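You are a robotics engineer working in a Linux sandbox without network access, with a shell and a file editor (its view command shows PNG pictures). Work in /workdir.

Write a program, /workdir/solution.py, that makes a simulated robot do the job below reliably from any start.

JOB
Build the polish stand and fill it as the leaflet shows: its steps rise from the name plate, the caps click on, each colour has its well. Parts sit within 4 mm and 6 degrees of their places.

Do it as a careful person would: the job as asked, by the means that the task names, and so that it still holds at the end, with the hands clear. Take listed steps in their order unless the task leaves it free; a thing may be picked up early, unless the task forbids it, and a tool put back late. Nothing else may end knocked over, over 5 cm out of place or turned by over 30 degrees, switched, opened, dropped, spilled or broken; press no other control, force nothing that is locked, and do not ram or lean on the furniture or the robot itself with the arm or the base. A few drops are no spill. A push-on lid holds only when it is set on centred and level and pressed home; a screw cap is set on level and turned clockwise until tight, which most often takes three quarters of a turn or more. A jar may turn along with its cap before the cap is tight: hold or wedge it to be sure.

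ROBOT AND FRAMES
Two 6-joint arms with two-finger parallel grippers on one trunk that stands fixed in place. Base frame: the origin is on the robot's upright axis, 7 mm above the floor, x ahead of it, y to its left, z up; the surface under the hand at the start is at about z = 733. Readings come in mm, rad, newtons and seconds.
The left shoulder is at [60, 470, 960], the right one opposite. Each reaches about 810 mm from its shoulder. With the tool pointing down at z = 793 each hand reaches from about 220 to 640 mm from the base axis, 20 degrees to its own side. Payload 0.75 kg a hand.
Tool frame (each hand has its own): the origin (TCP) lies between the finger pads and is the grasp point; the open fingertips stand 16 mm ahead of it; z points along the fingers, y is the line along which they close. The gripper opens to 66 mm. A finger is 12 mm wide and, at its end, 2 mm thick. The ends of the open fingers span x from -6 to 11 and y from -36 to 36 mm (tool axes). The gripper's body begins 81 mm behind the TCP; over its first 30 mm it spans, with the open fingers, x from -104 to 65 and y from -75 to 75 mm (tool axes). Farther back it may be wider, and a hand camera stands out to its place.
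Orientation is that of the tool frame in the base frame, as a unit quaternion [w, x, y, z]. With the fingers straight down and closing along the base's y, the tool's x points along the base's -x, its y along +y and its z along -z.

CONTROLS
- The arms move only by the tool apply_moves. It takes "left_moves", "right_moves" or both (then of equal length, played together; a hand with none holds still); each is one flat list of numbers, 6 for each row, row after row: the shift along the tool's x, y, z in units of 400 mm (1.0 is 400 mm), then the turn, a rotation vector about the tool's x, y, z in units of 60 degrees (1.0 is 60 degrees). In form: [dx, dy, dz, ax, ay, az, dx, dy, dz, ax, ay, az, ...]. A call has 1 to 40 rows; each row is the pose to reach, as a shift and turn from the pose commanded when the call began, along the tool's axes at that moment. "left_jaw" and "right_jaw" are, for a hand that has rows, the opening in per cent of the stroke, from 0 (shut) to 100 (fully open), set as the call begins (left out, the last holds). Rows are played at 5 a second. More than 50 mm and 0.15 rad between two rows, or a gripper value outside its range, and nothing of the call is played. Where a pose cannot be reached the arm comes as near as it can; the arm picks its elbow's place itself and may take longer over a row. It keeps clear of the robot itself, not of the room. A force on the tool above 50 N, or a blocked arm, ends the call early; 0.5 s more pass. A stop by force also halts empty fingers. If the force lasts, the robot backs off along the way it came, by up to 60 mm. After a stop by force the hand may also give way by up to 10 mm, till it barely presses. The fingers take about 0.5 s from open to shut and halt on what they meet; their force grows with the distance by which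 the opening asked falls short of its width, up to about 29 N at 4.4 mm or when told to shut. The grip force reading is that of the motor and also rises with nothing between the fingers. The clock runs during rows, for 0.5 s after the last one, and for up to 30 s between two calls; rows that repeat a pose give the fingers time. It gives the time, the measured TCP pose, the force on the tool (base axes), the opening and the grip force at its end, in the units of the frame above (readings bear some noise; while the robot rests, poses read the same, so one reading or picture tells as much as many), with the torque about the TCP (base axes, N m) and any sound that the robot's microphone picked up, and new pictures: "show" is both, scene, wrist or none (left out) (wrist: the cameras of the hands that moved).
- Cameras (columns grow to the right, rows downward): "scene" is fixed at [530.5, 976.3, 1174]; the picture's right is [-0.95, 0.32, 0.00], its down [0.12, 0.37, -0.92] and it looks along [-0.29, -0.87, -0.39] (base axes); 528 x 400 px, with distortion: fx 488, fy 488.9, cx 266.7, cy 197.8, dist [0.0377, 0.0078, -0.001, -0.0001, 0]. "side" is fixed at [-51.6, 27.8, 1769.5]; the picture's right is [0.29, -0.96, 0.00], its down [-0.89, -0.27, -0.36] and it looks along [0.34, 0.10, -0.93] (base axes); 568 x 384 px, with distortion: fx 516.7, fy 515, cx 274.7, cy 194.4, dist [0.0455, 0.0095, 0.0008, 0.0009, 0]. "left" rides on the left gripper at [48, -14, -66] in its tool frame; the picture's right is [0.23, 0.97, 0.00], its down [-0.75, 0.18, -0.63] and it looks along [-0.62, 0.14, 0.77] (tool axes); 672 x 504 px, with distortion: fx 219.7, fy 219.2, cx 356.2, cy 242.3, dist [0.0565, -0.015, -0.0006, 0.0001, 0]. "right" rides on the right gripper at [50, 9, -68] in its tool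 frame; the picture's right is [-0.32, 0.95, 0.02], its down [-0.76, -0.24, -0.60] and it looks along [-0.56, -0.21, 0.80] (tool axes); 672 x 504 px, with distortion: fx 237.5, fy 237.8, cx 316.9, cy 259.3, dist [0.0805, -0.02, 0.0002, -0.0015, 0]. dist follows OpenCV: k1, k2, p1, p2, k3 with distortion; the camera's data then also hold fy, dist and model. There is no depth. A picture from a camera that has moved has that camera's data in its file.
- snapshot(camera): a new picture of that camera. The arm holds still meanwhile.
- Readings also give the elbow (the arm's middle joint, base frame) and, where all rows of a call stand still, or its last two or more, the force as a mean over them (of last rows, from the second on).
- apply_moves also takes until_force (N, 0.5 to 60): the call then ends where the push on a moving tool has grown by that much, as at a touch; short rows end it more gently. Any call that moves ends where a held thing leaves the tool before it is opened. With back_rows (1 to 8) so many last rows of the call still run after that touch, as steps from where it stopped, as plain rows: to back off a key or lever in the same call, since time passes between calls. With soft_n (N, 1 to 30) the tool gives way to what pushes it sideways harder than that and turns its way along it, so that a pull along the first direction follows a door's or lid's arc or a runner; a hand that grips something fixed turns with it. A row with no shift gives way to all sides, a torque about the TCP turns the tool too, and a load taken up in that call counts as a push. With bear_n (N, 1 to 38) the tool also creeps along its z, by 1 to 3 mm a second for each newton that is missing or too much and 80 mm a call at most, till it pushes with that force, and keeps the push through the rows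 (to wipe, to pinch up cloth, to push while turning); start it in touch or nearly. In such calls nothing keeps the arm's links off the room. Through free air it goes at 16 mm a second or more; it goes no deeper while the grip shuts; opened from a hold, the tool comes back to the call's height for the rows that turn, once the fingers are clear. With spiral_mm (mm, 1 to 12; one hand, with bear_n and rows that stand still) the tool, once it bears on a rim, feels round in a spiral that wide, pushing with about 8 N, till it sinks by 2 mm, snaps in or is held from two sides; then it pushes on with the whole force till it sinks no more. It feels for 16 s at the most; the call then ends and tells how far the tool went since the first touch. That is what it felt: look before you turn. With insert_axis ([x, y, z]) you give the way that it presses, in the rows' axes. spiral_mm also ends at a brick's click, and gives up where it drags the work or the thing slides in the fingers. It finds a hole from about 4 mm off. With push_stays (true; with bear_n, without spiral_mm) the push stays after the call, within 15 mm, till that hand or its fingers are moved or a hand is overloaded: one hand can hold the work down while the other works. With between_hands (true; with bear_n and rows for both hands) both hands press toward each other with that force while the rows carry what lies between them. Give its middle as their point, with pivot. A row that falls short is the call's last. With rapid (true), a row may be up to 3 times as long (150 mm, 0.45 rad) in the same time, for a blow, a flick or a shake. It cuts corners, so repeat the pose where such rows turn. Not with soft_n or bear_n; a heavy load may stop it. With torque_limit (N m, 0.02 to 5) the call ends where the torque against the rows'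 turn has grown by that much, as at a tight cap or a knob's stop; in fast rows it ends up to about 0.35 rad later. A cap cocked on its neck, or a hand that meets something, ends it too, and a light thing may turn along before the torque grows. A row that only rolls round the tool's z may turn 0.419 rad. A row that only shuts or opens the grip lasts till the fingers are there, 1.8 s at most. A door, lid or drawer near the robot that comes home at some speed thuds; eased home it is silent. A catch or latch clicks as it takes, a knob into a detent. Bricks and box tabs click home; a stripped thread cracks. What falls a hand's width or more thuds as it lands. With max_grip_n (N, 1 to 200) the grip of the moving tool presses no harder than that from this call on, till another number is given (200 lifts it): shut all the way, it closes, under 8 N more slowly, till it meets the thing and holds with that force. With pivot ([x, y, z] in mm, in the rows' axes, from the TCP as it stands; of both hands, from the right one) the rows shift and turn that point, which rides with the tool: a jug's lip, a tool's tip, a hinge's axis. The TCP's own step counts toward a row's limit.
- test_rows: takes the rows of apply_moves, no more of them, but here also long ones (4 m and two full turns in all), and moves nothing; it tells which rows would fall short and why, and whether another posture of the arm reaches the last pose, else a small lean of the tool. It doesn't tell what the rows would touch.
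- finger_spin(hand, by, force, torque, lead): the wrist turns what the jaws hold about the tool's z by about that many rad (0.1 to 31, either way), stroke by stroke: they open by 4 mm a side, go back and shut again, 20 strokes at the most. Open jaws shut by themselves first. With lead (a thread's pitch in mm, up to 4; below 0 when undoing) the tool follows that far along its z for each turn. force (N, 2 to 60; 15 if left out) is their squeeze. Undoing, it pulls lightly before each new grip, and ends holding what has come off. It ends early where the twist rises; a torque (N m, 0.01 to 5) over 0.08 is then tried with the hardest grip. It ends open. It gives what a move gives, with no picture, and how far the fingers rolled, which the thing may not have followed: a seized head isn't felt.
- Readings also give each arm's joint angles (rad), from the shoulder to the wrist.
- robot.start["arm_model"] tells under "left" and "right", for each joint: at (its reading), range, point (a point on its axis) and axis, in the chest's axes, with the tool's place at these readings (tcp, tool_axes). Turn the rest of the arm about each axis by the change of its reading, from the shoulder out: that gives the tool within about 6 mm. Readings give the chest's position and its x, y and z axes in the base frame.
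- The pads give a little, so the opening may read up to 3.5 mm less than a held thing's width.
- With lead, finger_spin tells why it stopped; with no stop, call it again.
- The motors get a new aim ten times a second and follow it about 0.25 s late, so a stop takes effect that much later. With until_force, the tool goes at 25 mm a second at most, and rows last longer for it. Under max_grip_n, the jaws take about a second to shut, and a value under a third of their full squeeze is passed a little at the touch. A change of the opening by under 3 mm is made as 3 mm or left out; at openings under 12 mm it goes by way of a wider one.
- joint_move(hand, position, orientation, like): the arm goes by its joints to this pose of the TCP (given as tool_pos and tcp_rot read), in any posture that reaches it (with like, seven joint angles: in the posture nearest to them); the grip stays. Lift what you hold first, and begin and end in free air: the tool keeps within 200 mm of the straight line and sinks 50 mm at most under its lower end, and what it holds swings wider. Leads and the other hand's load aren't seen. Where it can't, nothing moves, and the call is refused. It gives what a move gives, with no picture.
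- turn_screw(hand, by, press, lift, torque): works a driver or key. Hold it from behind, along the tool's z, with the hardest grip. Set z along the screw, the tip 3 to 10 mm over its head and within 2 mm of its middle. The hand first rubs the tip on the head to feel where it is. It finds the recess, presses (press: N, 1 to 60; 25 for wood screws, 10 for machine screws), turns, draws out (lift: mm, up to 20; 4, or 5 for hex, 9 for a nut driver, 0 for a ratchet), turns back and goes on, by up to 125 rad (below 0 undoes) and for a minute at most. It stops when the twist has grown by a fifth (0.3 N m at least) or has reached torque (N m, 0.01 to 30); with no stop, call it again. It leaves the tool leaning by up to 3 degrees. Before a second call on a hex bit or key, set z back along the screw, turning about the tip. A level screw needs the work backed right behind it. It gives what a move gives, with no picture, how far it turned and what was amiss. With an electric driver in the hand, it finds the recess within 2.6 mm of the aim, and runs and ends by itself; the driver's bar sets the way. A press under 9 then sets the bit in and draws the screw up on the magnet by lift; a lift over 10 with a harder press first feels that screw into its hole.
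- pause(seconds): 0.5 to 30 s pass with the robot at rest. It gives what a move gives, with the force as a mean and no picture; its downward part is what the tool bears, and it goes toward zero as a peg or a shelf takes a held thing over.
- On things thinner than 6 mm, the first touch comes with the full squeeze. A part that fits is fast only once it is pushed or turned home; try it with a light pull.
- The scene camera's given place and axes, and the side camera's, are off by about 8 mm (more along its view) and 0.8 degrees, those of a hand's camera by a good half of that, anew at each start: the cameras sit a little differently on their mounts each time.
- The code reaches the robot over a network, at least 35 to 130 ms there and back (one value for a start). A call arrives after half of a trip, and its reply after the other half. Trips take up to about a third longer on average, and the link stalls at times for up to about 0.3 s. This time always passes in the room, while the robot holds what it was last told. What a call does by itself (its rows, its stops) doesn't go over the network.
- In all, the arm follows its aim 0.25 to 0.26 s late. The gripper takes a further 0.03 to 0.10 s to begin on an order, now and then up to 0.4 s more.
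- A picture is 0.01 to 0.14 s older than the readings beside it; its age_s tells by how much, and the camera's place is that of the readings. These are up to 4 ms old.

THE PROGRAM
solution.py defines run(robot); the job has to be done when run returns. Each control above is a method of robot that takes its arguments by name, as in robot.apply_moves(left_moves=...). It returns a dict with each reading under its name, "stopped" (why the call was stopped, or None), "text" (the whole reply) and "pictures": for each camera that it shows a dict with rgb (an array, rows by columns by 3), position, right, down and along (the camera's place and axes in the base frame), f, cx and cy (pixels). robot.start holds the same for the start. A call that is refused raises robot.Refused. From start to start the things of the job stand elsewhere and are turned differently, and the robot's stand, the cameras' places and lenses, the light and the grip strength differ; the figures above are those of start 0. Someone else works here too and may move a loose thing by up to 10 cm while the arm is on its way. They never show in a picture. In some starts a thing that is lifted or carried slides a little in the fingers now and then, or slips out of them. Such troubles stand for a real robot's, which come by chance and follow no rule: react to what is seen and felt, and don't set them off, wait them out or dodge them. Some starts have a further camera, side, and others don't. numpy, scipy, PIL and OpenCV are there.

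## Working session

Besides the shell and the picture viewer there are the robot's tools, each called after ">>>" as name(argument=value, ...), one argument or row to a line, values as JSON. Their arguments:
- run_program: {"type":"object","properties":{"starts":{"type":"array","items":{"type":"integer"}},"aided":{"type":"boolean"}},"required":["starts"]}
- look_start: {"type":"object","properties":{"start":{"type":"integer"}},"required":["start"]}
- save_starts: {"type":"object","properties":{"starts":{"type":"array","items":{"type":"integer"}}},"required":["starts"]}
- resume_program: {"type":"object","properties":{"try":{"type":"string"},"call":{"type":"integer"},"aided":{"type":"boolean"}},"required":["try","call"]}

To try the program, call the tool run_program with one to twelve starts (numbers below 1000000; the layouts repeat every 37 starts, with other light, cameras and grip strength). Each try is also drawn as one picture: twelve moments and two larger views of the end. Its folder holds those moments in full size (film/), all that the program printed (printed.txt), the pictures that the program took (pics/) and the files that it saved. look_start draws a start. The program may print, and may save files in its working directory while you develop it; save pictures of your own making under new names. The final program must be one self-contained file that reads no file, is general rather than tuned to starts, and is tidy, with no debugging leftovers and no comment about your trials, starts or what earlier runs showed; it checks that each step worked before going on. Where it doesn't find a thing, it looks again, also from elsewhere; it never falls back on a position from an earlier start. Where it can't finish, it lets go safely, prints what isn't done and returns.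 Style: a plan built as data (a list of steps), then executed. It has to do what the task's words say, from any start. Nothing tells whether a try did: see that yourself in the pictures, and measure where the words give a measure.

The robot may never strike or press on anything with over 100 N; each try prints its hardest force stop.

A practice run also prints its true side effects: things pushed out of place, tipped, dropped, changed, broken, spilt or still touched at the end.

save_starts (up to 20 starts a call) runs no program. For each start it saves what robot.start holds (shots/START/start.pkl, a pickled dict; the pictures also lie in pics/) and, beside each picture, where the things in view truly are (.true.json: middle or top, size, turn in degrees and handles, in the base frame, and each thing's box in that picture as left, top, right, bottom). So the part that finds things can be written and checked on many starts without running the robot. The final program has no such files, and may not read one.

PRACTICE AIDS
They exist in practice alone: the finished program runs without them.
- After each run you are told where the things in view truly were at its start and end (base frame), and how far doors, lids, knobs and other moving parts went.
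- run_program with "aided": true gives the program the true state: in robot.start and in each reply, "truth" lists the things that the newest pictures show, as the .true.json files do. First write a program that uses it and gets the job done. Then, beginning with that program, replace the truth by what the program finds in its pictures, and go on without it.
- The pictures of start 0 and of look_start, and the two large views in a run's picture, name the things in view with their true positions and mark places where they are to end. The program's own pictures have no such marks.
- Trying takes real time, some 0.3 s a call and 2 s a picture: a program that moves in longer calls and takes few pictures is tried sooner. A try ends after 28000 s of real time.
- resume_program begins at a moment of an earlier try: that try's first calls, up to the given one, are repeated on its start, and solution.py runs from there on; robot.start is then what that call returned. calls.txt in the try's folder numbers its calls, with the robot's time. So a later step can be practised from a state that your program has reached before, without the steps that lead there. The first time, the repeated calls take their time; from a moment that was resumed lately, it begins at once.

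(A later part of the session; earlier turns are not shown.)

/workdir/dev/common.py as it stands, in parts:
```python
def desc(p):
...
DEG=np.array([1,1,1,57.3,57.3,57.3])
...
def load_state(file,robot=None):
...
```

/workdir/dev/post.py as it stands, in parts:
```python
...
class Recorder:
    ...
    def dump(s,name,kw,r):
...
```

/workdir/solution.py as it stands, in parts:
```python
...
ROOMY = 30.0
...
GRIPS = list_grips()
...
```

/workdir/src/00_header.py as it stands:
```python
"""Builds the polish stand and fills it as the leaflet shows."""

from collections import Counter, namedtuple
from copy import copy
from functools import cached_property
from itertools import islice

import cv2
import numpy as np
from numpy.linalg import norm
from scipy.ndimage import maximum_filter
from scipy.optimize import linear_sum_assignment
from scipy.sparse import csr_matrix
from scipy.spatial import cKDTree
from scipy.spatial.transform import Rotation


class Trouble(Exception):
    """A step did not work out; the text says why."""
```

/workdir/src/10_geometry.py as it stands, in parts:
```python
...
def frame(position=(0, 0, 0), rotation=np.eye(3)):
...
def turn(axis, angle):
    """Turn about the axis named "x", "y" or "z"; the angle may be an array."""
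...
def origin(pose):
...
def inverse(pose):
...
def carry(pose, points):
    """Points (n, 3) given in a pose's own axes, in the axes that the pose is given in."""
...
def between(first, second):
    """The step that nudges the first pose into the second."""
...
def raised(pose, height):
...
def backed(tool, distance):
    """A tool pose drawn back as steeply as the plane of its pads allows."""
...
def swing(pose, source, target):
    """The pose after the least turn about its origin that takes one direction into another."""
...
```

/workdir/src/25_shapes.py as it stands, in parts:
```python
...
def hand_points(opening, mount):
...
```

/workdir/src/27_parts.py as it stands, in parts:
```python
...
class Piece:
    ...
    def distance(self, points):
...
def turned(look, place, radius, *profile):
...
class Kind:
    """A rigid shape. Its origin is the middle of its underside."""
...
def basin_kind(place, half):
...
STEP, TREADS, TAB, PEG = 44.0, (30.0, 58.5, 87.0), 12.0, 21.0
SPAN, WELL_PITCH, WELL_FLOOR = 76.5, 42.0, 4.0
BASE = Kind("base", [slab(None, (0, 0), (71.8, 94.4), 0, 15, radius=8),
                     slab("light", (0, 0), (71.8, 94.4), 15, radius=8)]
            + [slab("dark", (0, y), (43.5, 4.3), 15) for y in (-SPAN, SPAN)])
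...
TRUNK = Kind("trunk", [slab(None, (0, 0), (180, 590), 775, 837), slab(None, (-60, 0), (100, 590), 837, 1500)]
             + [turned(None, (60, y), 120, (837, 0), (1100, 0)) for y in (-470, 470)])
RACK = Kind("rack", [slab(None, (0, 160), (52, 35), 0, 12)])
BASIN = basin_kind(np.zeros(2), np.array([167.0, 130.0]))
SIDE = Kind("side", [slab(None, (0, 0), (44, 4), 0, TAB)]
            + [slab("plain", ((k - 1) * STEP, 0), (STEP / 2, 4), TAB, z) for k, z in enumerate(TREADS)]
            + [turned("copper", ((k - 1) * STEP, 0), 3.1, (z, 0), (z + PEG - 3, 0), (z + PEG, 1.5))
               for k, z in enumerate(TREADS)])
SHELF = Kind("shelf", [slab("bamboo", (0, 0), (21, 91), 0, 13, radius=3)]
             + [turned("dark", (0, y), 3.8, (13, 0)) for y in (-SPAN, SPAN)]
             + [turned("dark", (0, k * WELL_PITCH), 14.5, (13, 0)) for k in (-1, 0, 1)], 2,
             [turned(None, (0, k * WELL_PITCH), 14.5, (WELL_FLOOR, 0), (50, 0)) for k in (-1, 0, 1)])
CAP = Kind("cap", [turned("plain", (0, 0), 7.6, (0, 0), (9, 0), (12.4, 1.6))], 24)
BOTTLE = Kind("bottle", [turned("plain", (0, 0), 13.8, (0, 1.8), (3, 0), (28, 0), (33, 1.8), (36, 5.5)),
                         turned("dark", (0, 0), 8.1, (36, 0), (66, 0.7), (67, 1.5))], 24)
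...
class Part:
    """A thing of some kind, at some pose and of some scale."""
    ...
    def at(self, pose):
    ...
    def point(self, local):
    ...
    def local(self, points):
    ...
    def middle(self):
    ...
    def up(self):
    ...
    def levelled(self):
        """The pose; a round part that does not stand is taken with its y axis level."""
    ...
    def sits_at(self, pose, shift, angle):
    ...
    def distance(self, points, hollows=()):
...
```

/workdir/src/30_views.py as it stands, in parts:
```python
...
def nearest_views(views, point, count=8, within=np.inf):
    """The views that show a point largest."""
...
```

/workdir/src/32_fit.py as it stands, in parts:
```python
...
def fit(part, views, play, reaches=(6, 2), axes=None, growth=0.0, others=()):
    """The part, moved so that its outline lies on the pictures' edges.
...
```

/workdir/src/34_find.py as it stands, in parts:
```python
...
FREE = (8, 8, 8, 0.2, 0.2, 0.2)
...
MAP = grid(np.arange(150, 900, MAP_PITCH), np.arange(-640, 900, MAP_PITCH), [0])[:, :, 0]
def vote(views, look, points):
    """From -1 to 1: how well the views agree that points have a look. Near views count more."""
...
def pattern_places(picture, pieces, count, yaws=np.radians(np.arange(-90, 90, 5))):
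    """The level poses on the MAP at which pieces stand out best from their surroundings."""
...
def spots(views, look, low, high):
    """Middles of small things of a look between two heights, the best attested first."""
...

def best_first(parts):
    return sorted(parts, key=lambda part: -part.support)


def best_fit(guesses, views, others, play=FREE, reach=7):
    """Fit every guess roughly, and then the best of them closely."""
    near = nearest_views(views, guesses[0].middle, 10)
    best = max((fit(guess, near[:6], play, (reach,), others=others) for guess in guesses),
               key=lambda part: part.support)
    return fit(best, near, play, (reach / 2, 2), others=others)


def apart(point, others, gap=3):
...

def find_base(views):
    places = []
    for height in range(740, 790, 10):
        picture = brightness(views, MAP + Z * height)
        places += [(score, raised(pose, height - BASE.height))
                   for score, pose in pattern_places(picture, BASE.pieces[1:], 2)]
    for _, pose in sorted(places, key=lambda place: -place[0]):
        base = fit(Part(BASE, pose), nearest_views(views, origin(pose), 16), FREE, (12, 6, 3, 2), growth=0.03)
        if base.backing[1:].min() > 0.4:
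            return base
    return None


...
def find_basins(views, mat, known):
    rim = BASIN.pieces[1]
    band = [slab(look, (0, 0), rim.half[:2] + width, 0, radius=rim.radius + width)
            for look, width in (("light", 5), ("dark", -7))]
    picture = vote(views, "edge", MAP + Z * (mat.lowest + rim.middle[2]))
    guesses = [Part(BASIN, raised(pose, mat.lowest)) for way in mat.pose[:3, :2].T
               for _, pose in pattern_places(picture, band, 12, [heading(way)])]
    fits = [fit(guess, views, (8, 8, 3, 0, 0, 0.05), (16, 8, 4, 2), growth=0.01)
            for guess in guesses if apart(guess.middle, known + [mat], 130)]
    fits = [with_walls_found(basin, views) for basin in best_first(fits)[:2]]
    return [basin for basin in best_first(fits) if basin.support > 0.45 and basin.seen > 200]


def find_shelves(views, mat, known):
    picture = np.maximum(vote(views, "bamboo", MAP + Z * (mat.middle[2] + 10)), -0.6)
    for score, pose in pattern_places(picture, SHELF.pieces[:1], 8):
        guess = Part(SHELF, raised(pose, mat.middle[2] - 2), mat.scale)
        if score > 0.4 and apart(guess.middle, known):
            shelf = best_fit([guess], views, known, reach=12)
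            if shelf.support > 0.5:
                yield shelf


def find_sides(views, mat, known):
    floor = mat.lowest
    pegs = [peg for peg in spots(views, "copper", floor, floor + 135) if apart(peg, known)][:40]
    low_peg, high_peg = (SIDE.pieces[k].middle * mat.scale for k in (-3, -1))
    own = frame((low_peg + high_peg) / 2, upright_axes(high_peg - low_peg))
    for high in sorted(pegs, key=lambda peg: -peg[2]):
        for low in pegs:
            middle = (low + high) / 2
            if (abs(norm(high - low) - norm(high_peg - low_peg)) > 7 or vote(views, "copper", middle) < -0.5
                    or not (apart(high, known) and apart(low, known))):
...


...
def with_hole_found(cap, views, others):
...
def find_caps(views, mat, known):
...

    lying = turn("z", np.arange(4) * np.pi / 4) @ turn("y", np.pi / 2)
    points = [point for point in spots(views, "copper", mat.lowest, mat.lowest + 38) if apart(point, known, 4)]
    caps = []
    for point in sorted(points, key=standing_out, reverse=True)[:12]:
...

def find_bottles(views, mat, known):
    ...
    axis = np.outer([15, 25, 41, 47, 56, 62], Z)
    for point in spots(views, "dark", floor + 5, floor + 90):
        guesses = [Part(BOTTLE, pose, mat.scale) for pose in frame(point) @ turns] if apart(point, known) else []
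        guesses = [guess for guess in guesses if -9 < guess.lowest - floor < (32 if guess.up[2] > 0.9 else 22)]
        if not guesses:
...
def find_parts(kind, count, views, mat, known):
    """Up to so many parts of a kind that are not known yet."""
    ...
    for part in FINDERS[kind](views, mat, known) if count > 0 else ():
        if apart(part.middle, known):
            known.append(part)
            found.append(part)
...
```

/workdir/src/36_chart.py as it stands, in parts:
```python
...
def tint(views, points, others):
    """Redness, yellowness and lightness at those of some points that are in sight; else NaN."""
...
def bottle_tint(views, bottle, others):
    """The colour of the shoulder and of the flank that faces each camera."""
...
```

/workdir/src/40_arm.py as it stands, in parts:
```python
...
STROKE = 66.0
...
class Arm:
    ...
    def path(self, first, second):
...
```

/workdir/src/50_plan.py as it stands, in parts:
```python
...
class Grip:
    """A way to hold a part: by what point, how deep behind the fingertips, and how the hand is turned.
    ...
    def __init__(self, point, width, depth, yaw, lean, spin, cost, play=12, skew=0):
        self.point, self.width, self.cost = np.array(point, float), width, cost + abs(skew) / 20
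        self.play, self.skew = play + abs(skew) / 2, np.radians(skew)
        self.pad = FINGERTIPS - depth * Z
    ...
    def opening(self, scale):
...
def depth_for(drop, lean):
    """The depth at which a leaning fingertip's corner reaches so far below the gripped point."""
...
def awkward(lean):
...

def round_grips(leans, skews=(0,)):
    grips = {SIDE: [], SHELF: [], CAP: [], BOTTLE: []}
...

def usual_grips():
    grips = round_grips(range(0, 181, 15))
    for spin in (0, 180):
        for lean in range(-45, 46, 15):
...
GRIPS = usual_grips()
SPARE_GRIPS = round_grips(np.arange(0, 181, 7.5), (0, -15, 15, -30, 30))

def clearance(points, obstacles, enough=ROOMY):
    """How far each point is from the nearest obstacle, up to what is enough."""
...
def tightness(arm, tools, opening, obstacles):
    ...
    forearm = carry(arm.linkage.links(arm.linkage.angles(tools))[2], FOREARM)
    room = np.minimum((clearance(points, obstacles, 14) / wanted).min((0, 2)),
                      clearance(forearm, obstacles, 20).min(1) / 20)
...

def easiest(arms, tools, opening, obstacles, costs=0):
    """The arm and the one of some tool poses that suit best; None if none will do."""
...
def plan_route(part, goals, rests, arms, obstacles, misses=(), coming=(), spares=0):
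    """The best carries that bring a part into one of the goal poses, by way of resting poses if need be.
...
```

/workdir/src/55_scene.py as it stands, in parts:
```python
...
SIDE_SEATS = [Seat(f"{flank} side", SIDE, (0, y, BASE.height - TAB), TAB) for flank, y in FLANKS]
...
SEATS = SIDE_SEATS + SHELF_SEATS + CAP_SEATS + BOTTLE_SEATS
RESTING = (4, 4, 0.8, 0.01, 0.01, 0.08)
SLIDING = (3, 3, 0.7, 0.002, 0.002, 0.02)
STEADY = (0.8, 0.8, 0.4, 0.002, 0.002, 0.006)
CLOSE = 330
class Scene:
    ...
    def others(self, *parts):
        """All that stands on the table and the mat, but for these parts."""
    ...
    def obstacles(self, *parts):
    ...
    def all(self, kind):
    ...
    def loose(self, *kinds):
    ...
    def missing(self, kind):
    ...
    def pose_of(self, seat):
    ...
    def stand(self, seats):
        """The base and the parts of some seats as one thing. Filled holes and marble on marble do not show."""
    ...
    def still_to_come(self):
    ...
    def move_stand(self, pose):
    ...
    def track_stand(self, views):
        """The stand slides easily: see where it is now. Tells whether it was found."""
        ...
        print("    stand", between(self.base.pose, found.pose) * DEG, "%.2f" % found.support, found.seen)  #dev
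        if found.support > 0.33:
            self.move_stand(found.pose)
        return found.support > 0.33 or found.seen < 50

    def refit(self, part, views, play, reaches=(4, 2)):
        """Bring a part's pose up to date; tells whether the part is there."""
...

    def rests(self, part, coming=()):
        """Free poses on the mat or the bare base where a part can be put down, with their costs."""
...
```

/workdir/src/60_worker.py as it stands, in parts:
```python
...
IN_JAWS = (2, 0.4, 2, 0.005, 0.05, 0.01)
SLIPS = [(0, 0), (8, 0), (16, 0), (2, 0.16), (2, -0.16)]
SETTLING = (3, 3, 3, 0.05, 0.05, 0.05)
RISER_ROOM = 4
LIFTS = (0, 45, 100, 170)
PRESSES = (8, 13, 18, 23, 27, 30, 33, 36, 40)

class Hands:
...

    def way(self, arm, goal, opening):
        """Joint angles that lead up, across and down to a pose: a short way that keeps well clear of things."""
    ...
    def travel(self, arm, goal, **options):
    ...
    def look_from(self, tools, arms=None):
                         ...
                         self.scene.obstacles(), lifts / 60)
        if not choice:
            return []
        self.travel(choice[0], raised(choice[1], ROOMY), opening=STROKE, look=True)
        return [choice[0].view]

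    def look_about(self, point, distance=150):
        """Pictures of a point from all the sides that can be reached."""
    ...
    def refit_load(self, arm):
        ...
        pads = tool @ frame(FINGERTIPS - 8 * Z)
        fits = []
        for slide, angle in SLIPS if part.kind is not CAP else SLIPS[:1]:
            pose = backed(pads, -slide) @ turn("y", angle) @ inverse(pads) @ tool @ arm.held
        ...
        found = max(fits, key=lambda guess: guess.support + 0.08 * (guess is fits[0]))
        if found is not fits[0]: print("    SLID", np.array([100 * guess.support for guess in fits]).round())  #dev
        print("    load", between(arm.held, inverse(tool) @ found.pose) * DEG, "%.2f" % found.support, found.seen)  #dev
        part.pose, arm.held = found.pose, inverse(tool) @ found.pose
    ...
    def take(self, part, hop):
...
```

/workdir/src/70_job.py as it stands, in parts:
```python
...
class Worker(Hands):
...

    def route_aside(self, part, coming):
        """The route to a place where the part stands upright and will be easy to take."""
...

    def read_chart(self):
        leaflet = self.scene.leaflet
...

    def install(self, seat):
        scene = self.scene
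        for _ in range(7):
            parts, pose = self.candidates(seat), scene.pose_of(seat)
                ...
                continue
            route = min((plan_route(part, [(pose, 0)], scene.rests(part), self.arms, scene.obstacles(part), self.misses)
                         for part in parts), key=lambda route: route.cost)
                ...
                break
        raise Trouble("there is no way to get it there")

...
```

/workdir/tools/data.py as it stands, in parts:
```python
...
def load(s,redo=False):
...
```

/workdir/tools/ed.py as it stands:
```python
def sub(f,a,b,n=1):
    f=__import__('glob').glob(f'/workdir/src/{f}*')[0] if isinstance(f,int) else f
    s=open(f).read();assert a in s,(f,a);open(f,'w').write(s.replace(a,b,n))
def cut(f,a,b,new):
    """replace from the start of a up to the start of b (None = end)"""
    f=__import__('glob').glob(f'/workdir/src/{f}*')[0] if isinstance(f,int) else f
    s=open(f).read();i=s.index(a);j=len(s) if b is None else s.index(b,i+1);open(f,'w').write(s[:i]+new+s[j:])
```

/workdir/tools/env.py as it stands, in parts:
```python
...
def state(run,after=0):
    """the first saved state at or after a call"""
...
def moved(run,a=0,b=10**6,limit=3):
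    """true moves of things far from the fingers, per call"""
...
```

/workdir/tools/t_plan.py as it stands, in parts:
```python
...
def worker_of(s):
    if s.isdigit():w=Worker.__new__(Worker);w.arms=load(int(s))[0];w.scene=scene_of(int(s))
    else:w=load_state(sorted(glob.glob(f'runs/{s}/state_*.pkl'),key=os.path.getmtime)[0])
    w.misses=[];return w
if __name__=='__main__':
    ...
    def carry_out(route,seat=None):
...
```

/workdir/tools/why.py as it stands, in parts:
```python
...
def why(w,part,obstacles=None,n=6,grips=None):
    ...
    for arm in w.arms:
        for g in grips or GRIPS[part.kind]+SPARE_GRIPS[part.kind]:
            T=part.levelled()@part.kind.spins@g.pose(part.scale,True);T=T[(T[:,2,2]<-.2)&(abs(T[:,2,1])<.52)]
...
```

```bash
cd /workdir && ./py - <<'E'
from ed import *
cut(50,'def round_grips(','def usual_grips','''def cap_grips(leans, ways):
    """Grips with each lean and each (offset from the axis, skew, play)."""
    return [Grip((offset, 0, 6.2), 15.2, depth_for(4.7, lean), 0, lean, spin,
                 awkward((lean + 45) % 90 - 45) + abs(offset) / 6, play, skew)
            for spin, lean in combinations((0, 180), leans) for offset, skew, play in ways
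            if not offset or abs(lean - 90) > (30 if offset > 0 else 55)]


def bottle_grips(leans, skews):
    grips = []
    for spin, lean, skew in combinations((0, 180), leans, skews):
        rest = {"yaw": 0, "lean": lean, "spin": spin, "play": 12 + abs(skew) / 3, "skew": skew}
        if lean <= 120:
            grips.append(Grip((0, 0, 55 - lean / 12), 15.5, 9, cost=awkward(min(lean, 45)), **rest))
        if 35 <= lean <= 150:
            grips += [Grip((0, 0, 17), 27.5, depth_for(drop, lean), cost=cost, **rest)
                      for drop, cost in ((9, 0.3), (5, 0.5)) if not (skew and drop > 5)]
    return grips


''')
sub(50,'    grips = round_grips(range(0, 181, 15))\n','''    leans = range(0, 181, 15)
    grips = {SIDE: [], SHELF: [], CAP: cap_grips(leans, [(0, 0, 12)]), BOTTLE: bottle_grips(leans, [0])}
''')
sub(50,'SPARE_GRIPS = round_grips(np.arange(0, 181, 7.5), (0, -15, 15, -30, 30))','''FINE_LEANS = np.arange(0, 181, 7.5)
SPARE_GRIPS = {CAP: cap_grips(FINE_LEANS, [(0, 0, 8), (-3, 0, 9), (3, 0, 9), (0, -15, 10), (0, 15, 10)]),
               BOTTLE: bottle_grips(FINE_LEANS, (0, -15, 15, -30, 30))}''')
sub(50,'play + abs(skew) / 2, np','play, np')
sub(50,'SPARE_GRIPS[part.kind]','SPARE_GRIPS.get(part.kind, ())')
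cut(50,'    room = np.minimum((clearance(points, obstacles, 14)','def easiest','''    gaps = clearance(points, obstacles, 14).min(0)
    room = np.minimum((gaps / wanted).min(1), clearance(forearm, obstacles, 20).min(1) / 10 - 1)
    fits = (gaps > np.interp(hand[:, 2], (-60, -15), (3.5, -1))).all(1) & (room > -0.4)
    return np.where(fits, 3 * np.maximum(1 - room, 0) ** 2 + 8 * np.maximum(0.25 - room, 0), np.inf)


''')
sub(60,'''    def way(self''','''    def route(self, part, goals, rests, coming=(), ignoring=()):
        """The best route for a part; spare grips are tried where the usual ones serve badly."""
        terms = part, goals, rests, self.arms, self.scene.obstacles(part, *ignoring), self.misses, coming
        route = plan_route(*terms)
        return route if route.cost < DEAR or part.kind not in SPARE_GRIPS else plan_route(*terms, spares=10)

    def way(self''')
sub(60,'RISER_ROOM = 4\n','RISER_ROOM = 4\nDEAR = 5\n')
cut(60,'''        if not choice:
            return []
        self.travel(choice[0]''','    def look_about','''        with suppress(Trouble):
            if choice:
                self.travel(choice[0], raised(choice[1], ROOMY), opening=STROKE, look=True)
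                return [choice[0].view]
        return []

''')
sub('/workdir/src/00_header.py','from copy','from contextlib import suppress\nfrom copy')
cut(60,'''        fits = []
        for slide, angle''','''        if found is not fits[0]''','''        if part.kind is CAP:
            fits = [fit(part.at(tool @ arm.held), [arm.view], np.multiply(IN_JAWS, 0.4), (2.5, 1.5), pads)]
        else:
            poses = [backed(pads, -slide) @ turn("y", angle) @ inverse(pads) @ tool @ arm.held for slide, angle in SLIPS]
            fits = [fit(part.at(pose), [arm.view], IN_JAWS, (6, 3, 1.5), pads) for pose in poses]
        found = max(fits, key=lambda guess: (guess.support + 0.08 * (guess is fits[0])) * guess.seen / (guess.seen + 8))
''')
sub(60,'''        print("    load",''','''        if not found.sits_at(tool @ arm.held, 2.5, 0.03):
            found = fit(found, [arm.view], IN_JAWS, (6, 3, 1.5), pads)
        print("    load",''')
sub(60,"(2, 0.16), (2, -0.16)]","(2, 0.16), (2, -0.16), (4, 0.3), (4, -0.3)]")
cut(70,'    def route_aside(','    def read_chart','''    def route_aside(self, part, coming, ignoring=()):
        """The route to a place where the part stands upright and will be easy to take."""
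        rests, goals = self.scene.rests(part, coming), []
        for pose, cost in rests:
            if pose[2, 2] > 0.9:
                reach = min(norm((origin(pose) - arm.linkage.shoulder)[:2]) for arm in self.arms)
                goals.append((pose, cost + max(reach - 540, 0) / 60))
        return self.route(part, goals, rests, coming, ignoring)

    def put_aside(self, part, coming):
        """Tells whether the part could be moved."""
        for _ in range(4):
            route = self.route_aside(part, coming)
            if not route.hops or self.carry_out(route):
                return bool(route.hops)
        raise Trouble(f"the {part.kind.name} cannot be set upright")

    def make_room(self, route):
        """Put aside one loose part that is in the way of a route's first or last grip; tells whether there was one."""
        scene, part = self.scene, route.part
        for hop, pose in [(hop, hop.start) for hop in route.hops[:1]] + [(hop, hop.end) for hop in route.hops[-1:]]:
            hand = carry(pose @ hop.grip.pose(part.scale, pose is hop.start),
                         hand_points(hop.grip.opening(part.scale), hop.arm.mount))
            gaps = {other: other.distance(hand).min() for other in scene.loose(*GRIPS) if other is not part}
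            zone = Part(ZONE, frame(np.r_[hand[:, :2].mean(0), scene.mat.pose[2, 3]]))
            for other in sorted(gaps, key=gaps.get):
                if gaps[other] < 8 and self.put_aside(other, scene.still_to_come() + [zone]):
                    return True
        return False

    def misplaced(self, part, coming):
        """Whether a part is a fallen bottle, or lies where the coming parts would touch it or cut it off."""
        now, later = (plan_route(part, [(part.levelled(), 0)], [], self.arms,
                                 self.scene.obstacles(*self.scene.parts) + more).cost for more in ([], coming))
        return (part.kind is BOTTLE and part.up[2] < 0.9 or later >= max(now + 1, 4)
                or clearance(part.point(part.kind.box), coming).min() < 12)

    def lay_out(self):
        coming = self.scene.still_to_come()
        waiting = [part for part in self.scene.loose(BOTTLE, CAP, SHELF) if self.misplaced(part, coming)]
        waiting.sort(key=lambda part: self.route_aside(part, coming).cost)
        for part in waiting:
            for _ in range(4):
                if self.put_aside(part, coming):
                    break
                print("   stuck", desc(part))  #dev
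                if not self.make_room(self.route_aside(part, coming, self.scene.loose(*GRIPS))):
                    break

''')
cut(70,'            route = min((plan_route(part, [(pose, 0)]','        raise Trouble("there is no way','''            route = self.route_to_seat(parts, pose)
            if route.cost >= DEAR:
                unhindered = self.route_to_seat(parts, pose, scene.loose(*GRIPS))
                if unhindered.cost < route.cost - 2.5 and self.make_room(unhindered):
                    continue
            if not route.hops:
                break
            self.carry_out(route, seat)
''')
sub(70,'''    def install(self''','''    def route_to_seat(self, parts, pose, ignoring=()):
        routes = [self.route(part, [(pose, 0)], self.scene.rests(part), ignoring=ignoring) for part in parts]
        return min(routes, key=lambda route: route.cost)

    def install(self''')
sub(70,'for _ in range(7):','for _ in range(8):')
sub(27,'RACK = Kind(','ZONE = Kind("room for the hand", [turned(None, (0, 0), 130, (0, 0), (2, 0))])\nRACK = Kind(')
sub(55,'''        if found.support > 0.33:
            self.move_stand''','''        if found.support > 0.33 and found.seen > 20:
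            self.move_stand''')
sub('/workdir/tools/why.py',"SPARE_GRIPS[part.kind]","SPARE_GRIPS.get(part.kind,[])")
sub('/workdir/tools/t_plan.py',"    w.misses=[];return w","""    w.misses=[];S=w.scene;S.fixtures[3]=Part(TRUNK,np.eye(4))
    f=f'/tmp/tub_{s}.pkl'
    if not os.path.exists(f):
        b=find_parts(BASIN,1,load(int(s))[1] if s.isdigit() else w.last_views,S.mat,[S.base])[0];r=b.kind.pieces[1];pickle.dump((r.middle[:2],r.half[:2],b.pose,b.scale),open(f,'wb'))
        print('tub',S.mat.local(b.point(r.middle))*S.mat.scale,b.support)
    m,h,p,k=pickle.load(open(f,'rb'));S.fixtures[4:]=[Part(basin_kind(m,h),p,k)];return w""")
E
(LIM=4.5 ./py tools/t_plan.py 019_start14 019_start11 019_start0 019_start7 019_start16 019_start10 019_start4 018_start1 018_start15 > /tmp/p1.txt 2>&1 &) ; LIM=4.5 ./py tools/t_plan.py > /tmp/p2.txt 2>&1; sleep 5; cat /tmp/p1.txt /tmp/p2.txt | cut -c1-190
```

```text
tub [171.75 556.54  74.92] 0.83335614
019_start14 lay bottle [645. -70.] 8.7 r g[ 0  0 17] w28 t31>33 [ 585 -301  761]L | r g[ 0  0 50] w16 t30>60 [ 463 -271  748]
019_start14 lay bottle [659.  50.] 9.6 l g[ 0  0 17] w28 t40>40 [489 290 759]L | l g[ 0  0 49] w16 t22>75 [384 132 746]
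019_start14 hops 5 21 9s 6s
tub [172.15 555.92  72.01] 0.7324848
019_start11 hops 3 20 9s 7s
tub [171.65 560.54  73.2 ] 0.73642224
019_start0 hops 1 20 4s 8s
tub [170.68 554.76  73.46] 0.88006604
019_start7 lay bottle [678.  91.] 7.0 l g[ 0  0 17] w28 t39>27 [531 397 766]L | l g[ 0  0 50] w16 t33>60 [504 375 751]
019_start7 hops 4 23 9s 9s
tub [171.15 555.88  82.57] 0.8834089
019_start16 hops 0 23 2s 11s
tub [171.21 556.36  78.65] 0.7826922
019_start10 lay bottle [632. -64.] 6.6 r g[ 0  0 17] w28 t32>15 [ 535 -218  763]L | r g[ 0  0 50] w16 t30>60 [ 420 -180  750]
019_start10 hops 6 21 16s 7s
tub [170.53 555.07  71.37] 0.88905317
019_start4 hops 4 24 9s 8s
Traceback (most recent call last):
  File "/workdir/tools/t_plan.py", line 17, in <module>
    w=worker_of(s);T0=time.time();n=0;name='lay'
  File "/workdir/tools/t_plan.py", line 12, in worker_of
    b=find_parts(BASIN,1,load(int(s))[1] if s.isdigit() else w.last_views,S.mat,[S.base])[0];r=b.kind.pieces[1];pickle.dump((r.middle[:2],r.half[:2],b.pose,b.scale),open(f,'wb'))
      ~~~~~~~~~~~~~~~~~~~~~~~~~~~~~~~~~~~~~~~~~~~~~~~~~~~~~~~~~~~~~~~~~~~~~~~~~~~~~~~~~~~^^^
IndexError: list index out of range
tub [172.67 555.4   71.76] 0.85316855
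1 hops 2 22 3s 6s
tub [170.6  554.6   81.35] 0.8133888
2 hops 3 22 5s 6s
tub [173.63 556.37  73.49] 0.75249004
5 hops 2 20 6s 7s
tub [171.13 556.4   75.61] 0.8322344
8 top shelf shelf [ 634. -121.] 4.5 r g[ 0 25  9] w42 t45>45 [569 -20 835]
8 hops 1 23 2s 7s
tub [171.77 555.15  81.52] 0.78420603
12 hops 8 21 22s 6s
tub [171.53 555.21  73.5 ] 0.8027685
17 lay bottle [588. -48.] 6.8 r g[ 0  0 17] w28 t30>0 [461 -94 759]L | r g[ 0  0 50] w16 t30>60 [ 378 -171  746]
17 left cap of the top shelf cap [617. 402.] 4.9 l g[0 0 6] w15 t45>45 [353 307 755]L | l g[0 0 6] w15 t30>60 [513 195 849]
17 hops 6 21 9s 15s
tub [169.35 556.53  82.59] 0.82583463
19 lay bottle [ 672. -141.] 7.1 r g[ 0  0 17] w28 t43>45 [417 -75 765]L | r g[ 0  0 48] w16 t0>0 [484 -69 765]L | r g[ 0  0 51] w16 t45>45 [451 -72 751]
19 lay bottle [685. -67.] 9.1 r g[ 0  0 17] w28 t45>37 [ 520 -160  765]L | r g[ 0  0 48] w16 t0>0 [513 -93 765]L | r g[ 0  0 50] w16 t30>60 [ 537 -125  751]
19 hops 9 24 18s 9s
tub [172.64 554.28  74.78] 0.8221337
23 hops 6 20 9s 6s
tub [172.17 554.81  71.72] 0.79499024
24 hops 3 22 5s 6s
tub [171.32 553.86  79.63] 0.8224805
27 hops 5 23 6s 6s
tub [170.29 555.12  75.97] 0.8868221
29 hops 6 22 12s 17s
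tub [170.81 554.74  77.18] 0.8580744
30 hops 2 21 11s 6s
```

```bash
cd /workdir && ./py - <<'E'
from ed import *
sub('/workdir/tools/t_plan.py',"load_state(sorted(glob.glob(f'runs/{s}/state_*.pkl'),key=os.path.getmtime)[0])","load_state(state(s,0))")
sub(34,'def find_base(','''def borne(part, mat, known, slack):
    """Whether a part could rest where it is: on the table, on the mat or on the stand."""
    corners = part.point(part.kind.corners)
    feet = corners[corners[:, 2] < part.lowest + 4] - 3 * Z
    return -9 < part.lowest - mat.lowest < slack or any(
        other.distance(feet).min() < 3 for other in known if other.kind in (BASE, SHELF))


def find_base(''')
cut(34,'def find_shelves(','def find_sides','''def find_shelves(views, mat, known):
    for height in mat.middle[2] + np.arange(10, 150, 15):
        picture = np.maximum(vote(views, "bamboo", MAP + Z * height), -0.6)
        for score, pose in pattern_places(picture, SHELF.pieces[:1], 8):
            guess = Part(SHELF, raised(pose, height - 12), mat.scale)
            if score > 0.4 and apart(guess.middle, known):
                shelf = best_fit([guess], views, known, reach=12)
                if shelf.support > 0.5:
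                    yield shelf


''')
sub(34,'spots(views, "copper", floor, floor + 135)','spots(views, "copper", floor, floor + 145)')
sub(34,'''    points = [point for point in spots(views, "copper", mat.lowest, mat.lowest + 38) if apart(point, known, 4)]
''','''    points = [point for point in spots(views, "copper", mat.lowest, mat.lowest + 135) if apart(point, known, 4)
              and borne(Part(CAP, frame(point - Z * CAP.height / 2)), mat, known, 32)]
''')
sub(34,'spots(views, "dark", floor + 5, floor + 90)','spots(views, "dark", floor + 5, floor + 185)')
sub(34,'if -9 < guess.lowest - floor < (32 if guess.up[2] > 0.9 else 22)]','if borne(guess, mat, known, 32 if guess.up[2] > 0.9 else 22)]')
cut(55,'    def refit(self','    def rests(','''    def refit(self, part, views, play, reaches=(4, 2), enough=0.3):
        """Bring a part's pose up to date; tells whether the part is there."""
        found = fit(part, views, play, reaches, others=self.others(part))
        if len(views) == 1 or found.support < 0.4 and found.seen or norm(between(part.pose, found.pose)[:3]) > 3: print("    refit", part.kind.name, between(part.pose, found.pose) * DEG, "%.2f" % found.support, found.seen)  #dev
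        if found.support > 0.3:
            part.pose = found.pose
        return found.support > enough or found.seen < 12

    def forget_moved(self, views):
        """Forget the parts that are not where they were. Those that others pin down are taken on trust."""
        def pinned(seat):
            return (any(other.kind is SHELF for other in self.seated) if seat.kind is SIDE
                    else sum(other.bearer is seat for other in self.seated) > 1)

        trusted = [part for seat, part in self.seated.items() if pinned(seat)]
        self.parts = [part for part in self.parts if part in trusted or self.refit(
            part, nearest_views(views, part.middle, 5, CLOSE), RESTING, enough=0.3 - 0.1 * (part in self.seated.values()))]
        self.seated = {seat: part for seat, part in self.seated.items()
                       if part in self.parts and part.sits_at(self.pose_of(seat), 6, 0.15)}

    def look_in_seats(self, views):
        """Missing parts may be sitting in a seat."""
        for seat in SEATS:
            guess = Part(seat.kind, self.pose_of(seat), self.base.scale)
            if self.missing(seat.kind) and seat.bearer in self.seated and apart(guess.middle, self.all(seat.kind)):
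                found = fit(guess, nearest_views(views, guess.middle, 5, CLOSE), SETTLING, (4, 2), others=self.others())
                if found.backing.min() > 0.42 and found.seen > 30:
                    self.parts.append(found)

    def update(self, views):
        """Bring all that some pictures show up to date, and look for the parts that are missing."""
        if not self.track_stand(nearest_views(views, self.base.middle, 5)):
            base = find_base(views)
            if base:
                self.move_stand(base.pose @ turn("z", np.pi * (base.pose[:3, 0] @ self.base.pose[:3, 0] < 0)))
        self.forget_moved(views)
        self.look_in_seats(views)
        for cap in self.loose(CAP):
            if len(nearest_views(views, cap.middle, within=CLOSE)) > 2:
                with_hole_found(cap, views, self.others(cap))
        for kind in (SHELF, BOTTLE, SIDE, CAP):
            self.parts += find_parts(kind, self.missing(kind), views, self.mat, self.others())
        for bottle in self.all(BOTTLE):
            if np.isnan(bottle.tint[0]):
                bottle.tint = bottle_tint(views, bottle, self.others(bottle))

''')
sub(60,'SETTLING = (3, 3, 3, 0.05, 0.05, 0.05)\n','')
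sub(55,'SLIDING = ','SETTLING = (3, 3, 3, 0.05, 0.05, 0.05)\nSLIDING = ')
E
cat > tools/t_update.py <<'E'
"""redo update on saved states with one part of each kind forgotten"""
from env import *
import io,contextlib
for f in sum((sorted(glob.glob(f'runs/{a}*/state_[0-9]*')) for a in sys.argv[1:]),[]):
    w=load_state(f);S=w.scene;V=w.last_views
    if len(V)>10:continue
    gone=[min(S.all(k),key=lambda p:norm(p.middle-w.spot)) for k in (CAP,BOTTLE)];gone=[p for p in gone if norm(p.middle-w.spot)<130]
    S.parts=[p for p in S.parts if p not in gone];old=list(S.parts);up=[p.up[2] for p in old];n=len([p for p in S.seated.values() if p in old]);t=time.time();o=io.StringIO()
    with contextlib.redirect_stdout(o):S.update(V)
    new=[p for p in S.parts if p not in old]
    print(f[5:],len(V),'%.1fs'%(time.time()-t),'seated',n,len(S.seated),'| refound',[(g.kind.name,round(min([norm(g.middle-p.middle) for p in new if p.kind is g.kind]+[999]))) for g in gone],'| lost',[desc(p)[:40] for p in old if p not in S.parts],'| flipped',sum(abs(p.up[2]-u)>.5 for p,u in zip(old,up)),[desc(p) for p in new if all(norm(g.middle-p.middle)>5 for g in gone)])
E
./py tools/t_update.py 019; LIM=4.5 ./py tools/t_plan.py 018_start1 018_start15
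```

```text
019_start10/state_494.pkl 4 0.5s seated 18 18 | refound [('cap', 1), ('bottle', 1)] | lost [] | flipped 0 []
019_start11/state_444.pkl 4 0.5s seated 18 18 | refound [('cap', 0), ('bottle', 0)] | lost [] | flipped 0 []
019_start14/state_276.pkl 4 0.6s seated 9 9 | refound [('cap', 1), ('bottle', 2)] | lost [] | flipped 0 []
019_start14/state_282.pkl 4 0.5s seated 9 9 | refound [('cap', 1), ('bottle', 1)] | lost [] | flipped 0 []
019_start14/state_288.pkl 4 0.5s seated 9 9 | refound [('cap', 2), ('bottle', 1)] | lost [] | flipped 0 []
019_start14/state_294.pkl 4 0.5s seated 9 9 | refound [('cap', 1), ('bottle', 5)] | lost [] | flipped 0 []
019_start14/state_300.pkl 4 0.5s seated 9 9 | refound [('cap', 1), ('bottle', 0)] | lost [] | flipped 0 []
019_start14/state_306.pkl 4 0.5s seated 9 9 | refound [('cap', 1), ('bottle', 1)] | lost [] | flipped 0 []
019_start16/state_325.pkl 5 0.5s seated 10 10 | refound [('cap', 2)] | lost [] | flipped 0 []
019_start16/state_484.pkl 4 0.5s seated 18 18 | refound [('cap', 1), ('bottle', 1)] | lost [] | flipped 0 []
019_start3/state_114.pkl 5 0.3s seated 2 2 | refound [] | lost [] | flipped 0 []
019_start3/state_229.pkl 4 2.2s seated 7 6 | refound [('cap', 1), ('bottle', 0)] | lost ['shelf [464.8  44.9 850.9] yaw 2.3 tilt 0'] | flipped 0 ['shelf [512.1 220.9 772.8] yaw 2.3 tilt 16.2 s 1.005 sup 0.55 n 46']
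019_start3/state_271.pkl 6 0.8s seated 9 8 | refound [('cap', 0)] | lost ['shelf [464.7  44.3 851.1] yaw 1.8 tilt 0'] | flipped 0 ['shelf [524.4 101.8 760.7] yaw 5.8 tilt 28.4 s 1.005 sup 0.95 n 20']
019_start3/state_318.pkl 6 1.0s seated 9 9 | refound [('cap', 0), ('bottle', 0)] | lost [] | flipped 0 []
019_start3/state_363.pkl 6 0.9s seated 9 8 | refound [('cap', 1), ('bottle', 0)] | lost [] | flipped 0 []
019_start3/state_406.pkl 6 1.0s seated 9 8 | refound [('cap', 0), ('bottle', 0)] | lost [] | flipped 0 []
019_start3/state_449.pkl 6 0.9s seated 9 8 | refound [('cap', 0), ('bottle', 0)] | lost [] | flipped 0 []
019_start3/state_492.pkl 6 1.2s seated 9 8 | refound [('cap', 0), ('bottle', 0)] | lost [] | flipped 0 []
019_start4/state_514.pkl 4 0.6s seated 18 18 | refound [('cap', 1), ('bottle', 1)] | lost [] | flipped 0 []
019_start7/state_136.pkl 3 0.1s seated 0 0 | refound [] | lost [] | flipped 0 []
019_start7/state_171.pkl 3 0.1s seated 1 1 | refound [] | lost [] | flipped 0 []
019_start7/state_506.pkl 4 0.6s seated 18 18 | refound [('cap', 1), ('bottle', 1)] | lost [] | flipped 0 []
019_start7/state_75.pkl 4 0.2s seated 0 0 | refound [('bottle', 0)] | lost [] | flipped 0 []
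tub [172.78 555.79  71.2 ] 0.846689
018_start1 hops 2 21 2s 6s
tub [171.65 555.24  78.4 ] 0.8375442
018_start15 hops 5 20 11s 6s
```

```bash
cd /workdir && ./py - <<'E'
from ed import *
cut(55,'    def look_in_seats','    def update(','''    def look_in_seats(self, views):
        """Missing parts may be sitting in a seat; a shelf may have either end beside or on top of its peg."""
        ends = combinations((0, -12, 12, 28), [0], (0, PEG))
        askew = [swing(frame((left + right) / 2), Y, 2 * SPAN * Y + left - right) for left in ends for right in ends]
        for seat in SEATS[len(SIDE_SEATS):] if self.seated else ():
            if self.missing(seat.kind) and seat not in self.seated and (not seat.bearer or seat.bearer in self.seated):
                poses = self.pose_of(seat) @ (askew if seat.kind is SHELF else askew[:1])
                found = best_fit([Part(seat.kind, pose, self.base.scale) for pose in poses], views, self.others(),
                                 *((FREE, 10) if seat.kind is SHELF else (SETTLING, 4)))
                if found.backing[:2].min() > 0.42 and well_seen(found) and apart(found.middle, self.all(seat.kind)):
                    self.parts.append(found)

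''')
sub(55,"found.backing[:2].min() > 0.42","min(found.support, found.backing[-1]) > 0.42")
sub(34,'''        if apart(part.middle, known):
            known.append''','''        if well_seen(part) and apart(part.middle, known):
            known.append''')
sub(34,' if basin.support > 0.45 and basin.seen > 200]',' if basin.support > 0.45]')
sub(34,'''def best_first(parts):
    return sorted(parts, key=lambda part: -part.support)
''','''def well_seen(part):
    return part.seen > min(1.5 * part.kind.extent, 200)


def best_first(parts):
    return sorted(parts, key=lambda part: -part.support * part.seen / (part.seen + part.kind.extent / 2))
''')
sub(34,'''    best = max((fit(guess, near[:6], play, (reach,), others=others) for guess in guesses),
               key=lambda part: part.support)
''','''    best = best_first(fit(guess, near[:6], play, (reach,), others=others) for guess in guesses)[0]
''')
sub(34,'np.arange(10, 150, 15)','np.array([10, 25, 40])')
E
./py tools/t_update.py 019_start3 019_start16 019_start4; cat tools/t_find.py | head -40
```

```text
019_start3/state_114.pkl 5 0.3s seated 2 2 | refound [] | lost [] | flipped 0 []
019_start3/state_229.pkl 4 2.9s seated 7 6 | refound [('cap', 1), ('bottle', 0)] | lost ['shelf [464.8  44.9 850.9] yaw 2.3 tilt 0'] | flipped 0 ['shelf [467.3  46.7 862.6] yaw 3.0 tilt 7.8 s 1.005 sup 0.78 n 527']
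019_start3/state_271.pkl 6 1.1s seated 9 8 | refound [('cap', 0)] | lost ['shelf [464.7  44.3 851.1] yaw 1.8 tilt 0'] | flipped 0 ['shelf [467.   46.4 862.3] yaw 3.7 tilt 8.0 s 1.005 sup 0.79 n 164']
019_start3/state_318.pkl 6 0.8s seated 9 9 | refound [('cap', 244), ('bottle', 0)] | lost [] | flipped 0 ['cap [461.7 117.4 867.3] yaw 1.9 tilt 1.4 s 1.005 sup 0.59 n 20']
019_start3/state_363.pkl 6 0.9s seated 9 8 | refound [('cap', 1), ('bottle', 0)] | lost [] | flipped 0 []
019_start3/state_406.pkl 6 1.0s seated 9 8 | refound [('cap', 0), ('bottle', 0)] | lost [] | flipped 0 []
019_start3/state_449.pkl 6 0.8s seated 9 8 | refound [('cap', 0), ('bottle', 0)] | lost [] | flipped 0 []
019_start3/state_492.pkl 6 1.2s seated 9 8 | refound [('cap', 0), ('bottle', 0)] | lost [] | flipped 0 []
019_start16/state_325.pkl 5 0.3s seated 10 10 | refound [('cap', 202)] | lost [] | flipped 0 ['cap [517.  104.9 861.8] yaw 4.9 tilt 3.2 s 1.020 sup 0.46 n 28']
019_start16/state_484.pkl 4 0.5s seated 18 18 | refound [('cap', 1), ('bottle', 1)] | lost [] | flipped 0 []
019_start4/state_514.pkl 4 0.6s seated 18 18 | refound [('cap', 1), ('bottle', 1)] | lost [] | flipped 0 []
from data import *
import io,contextlib
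which=sys.argv[1].split(',');SS=[int(x) for x in sys.argv[2:]] or STARTS
for s in SS:
    A,V,C=load(s);f=f'runs/011_start{s}/found.pkl'
    F=pickle.load(open(f,'rb')) if os.path.exists(f) else {}
    K={k.name:k for k in(BASE,SIDE,SHELF,CAP,BOTTLE,LEAFLET,BASIN)}
    def get(n):
        out=[]
        for d in F.get(n,[]):p=Part(K[n],None);p.__dict__.update(d,kind=K[n]);out.append(p)
        return out
    def put(n,P):F[n]=[dict(p.__dict__,kind=None) for p in P];pickle.dump(F,open(f,'wb'))
    if 'base' not in F or 'base' in which:
        b=find_base(V)
        if b.pose[0,0]<0:b.pose=b.pose@turn('z',np.pi)
        put('base',[b])
    base=get('base')[0];mat=Part(MAT,base.pose,base.scale);rack=Part(RACK,base.pose,base.scale)
    if 'leaflet' in which:t=time.time();l=find_leaflet(calib(s,A,V),mat.lowest);print(s,desc(l),time.time()-t);put('leaflet',[l])
    if 'basin' in which:t=time.time();l=find_parts(BASIN,1,V,mat,[base]);print(s,[(desc(x),carry(inverse(base.pose),origin(x.pose))) for x in l],round(time.time()-t,1));put('basin',l)
    known=[base,rack]+get('leaflet')+get('basin')
    for n,fn in(('shelf',find_shelves),('bottle',find_bottles),('side',find_sides),('cap',find_caps)):
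        if n in which:
            t=time.time();o=io.StringIO()
            with contextlib.redirect_stdout(o if len(SS)>2 else sys.stdout):P=find_parts(K[n],dict(shelf=3,bottle=9,side=2,cap=int(os.environ.get('NC',6)))[n],V,mat,known)
            put(n,P);T=[x for x in truth(s) if n in x['name']]
            print(s,n,len(P),'of',len(T),'%.1fs'%(time.time()-t),'sup',np.array([p.support for p in P]),'err',np.array([min([norm(p.middle-x['centre']) for p in P]+[999]) for x in T]).round(1))
        known=known+get(n)
```

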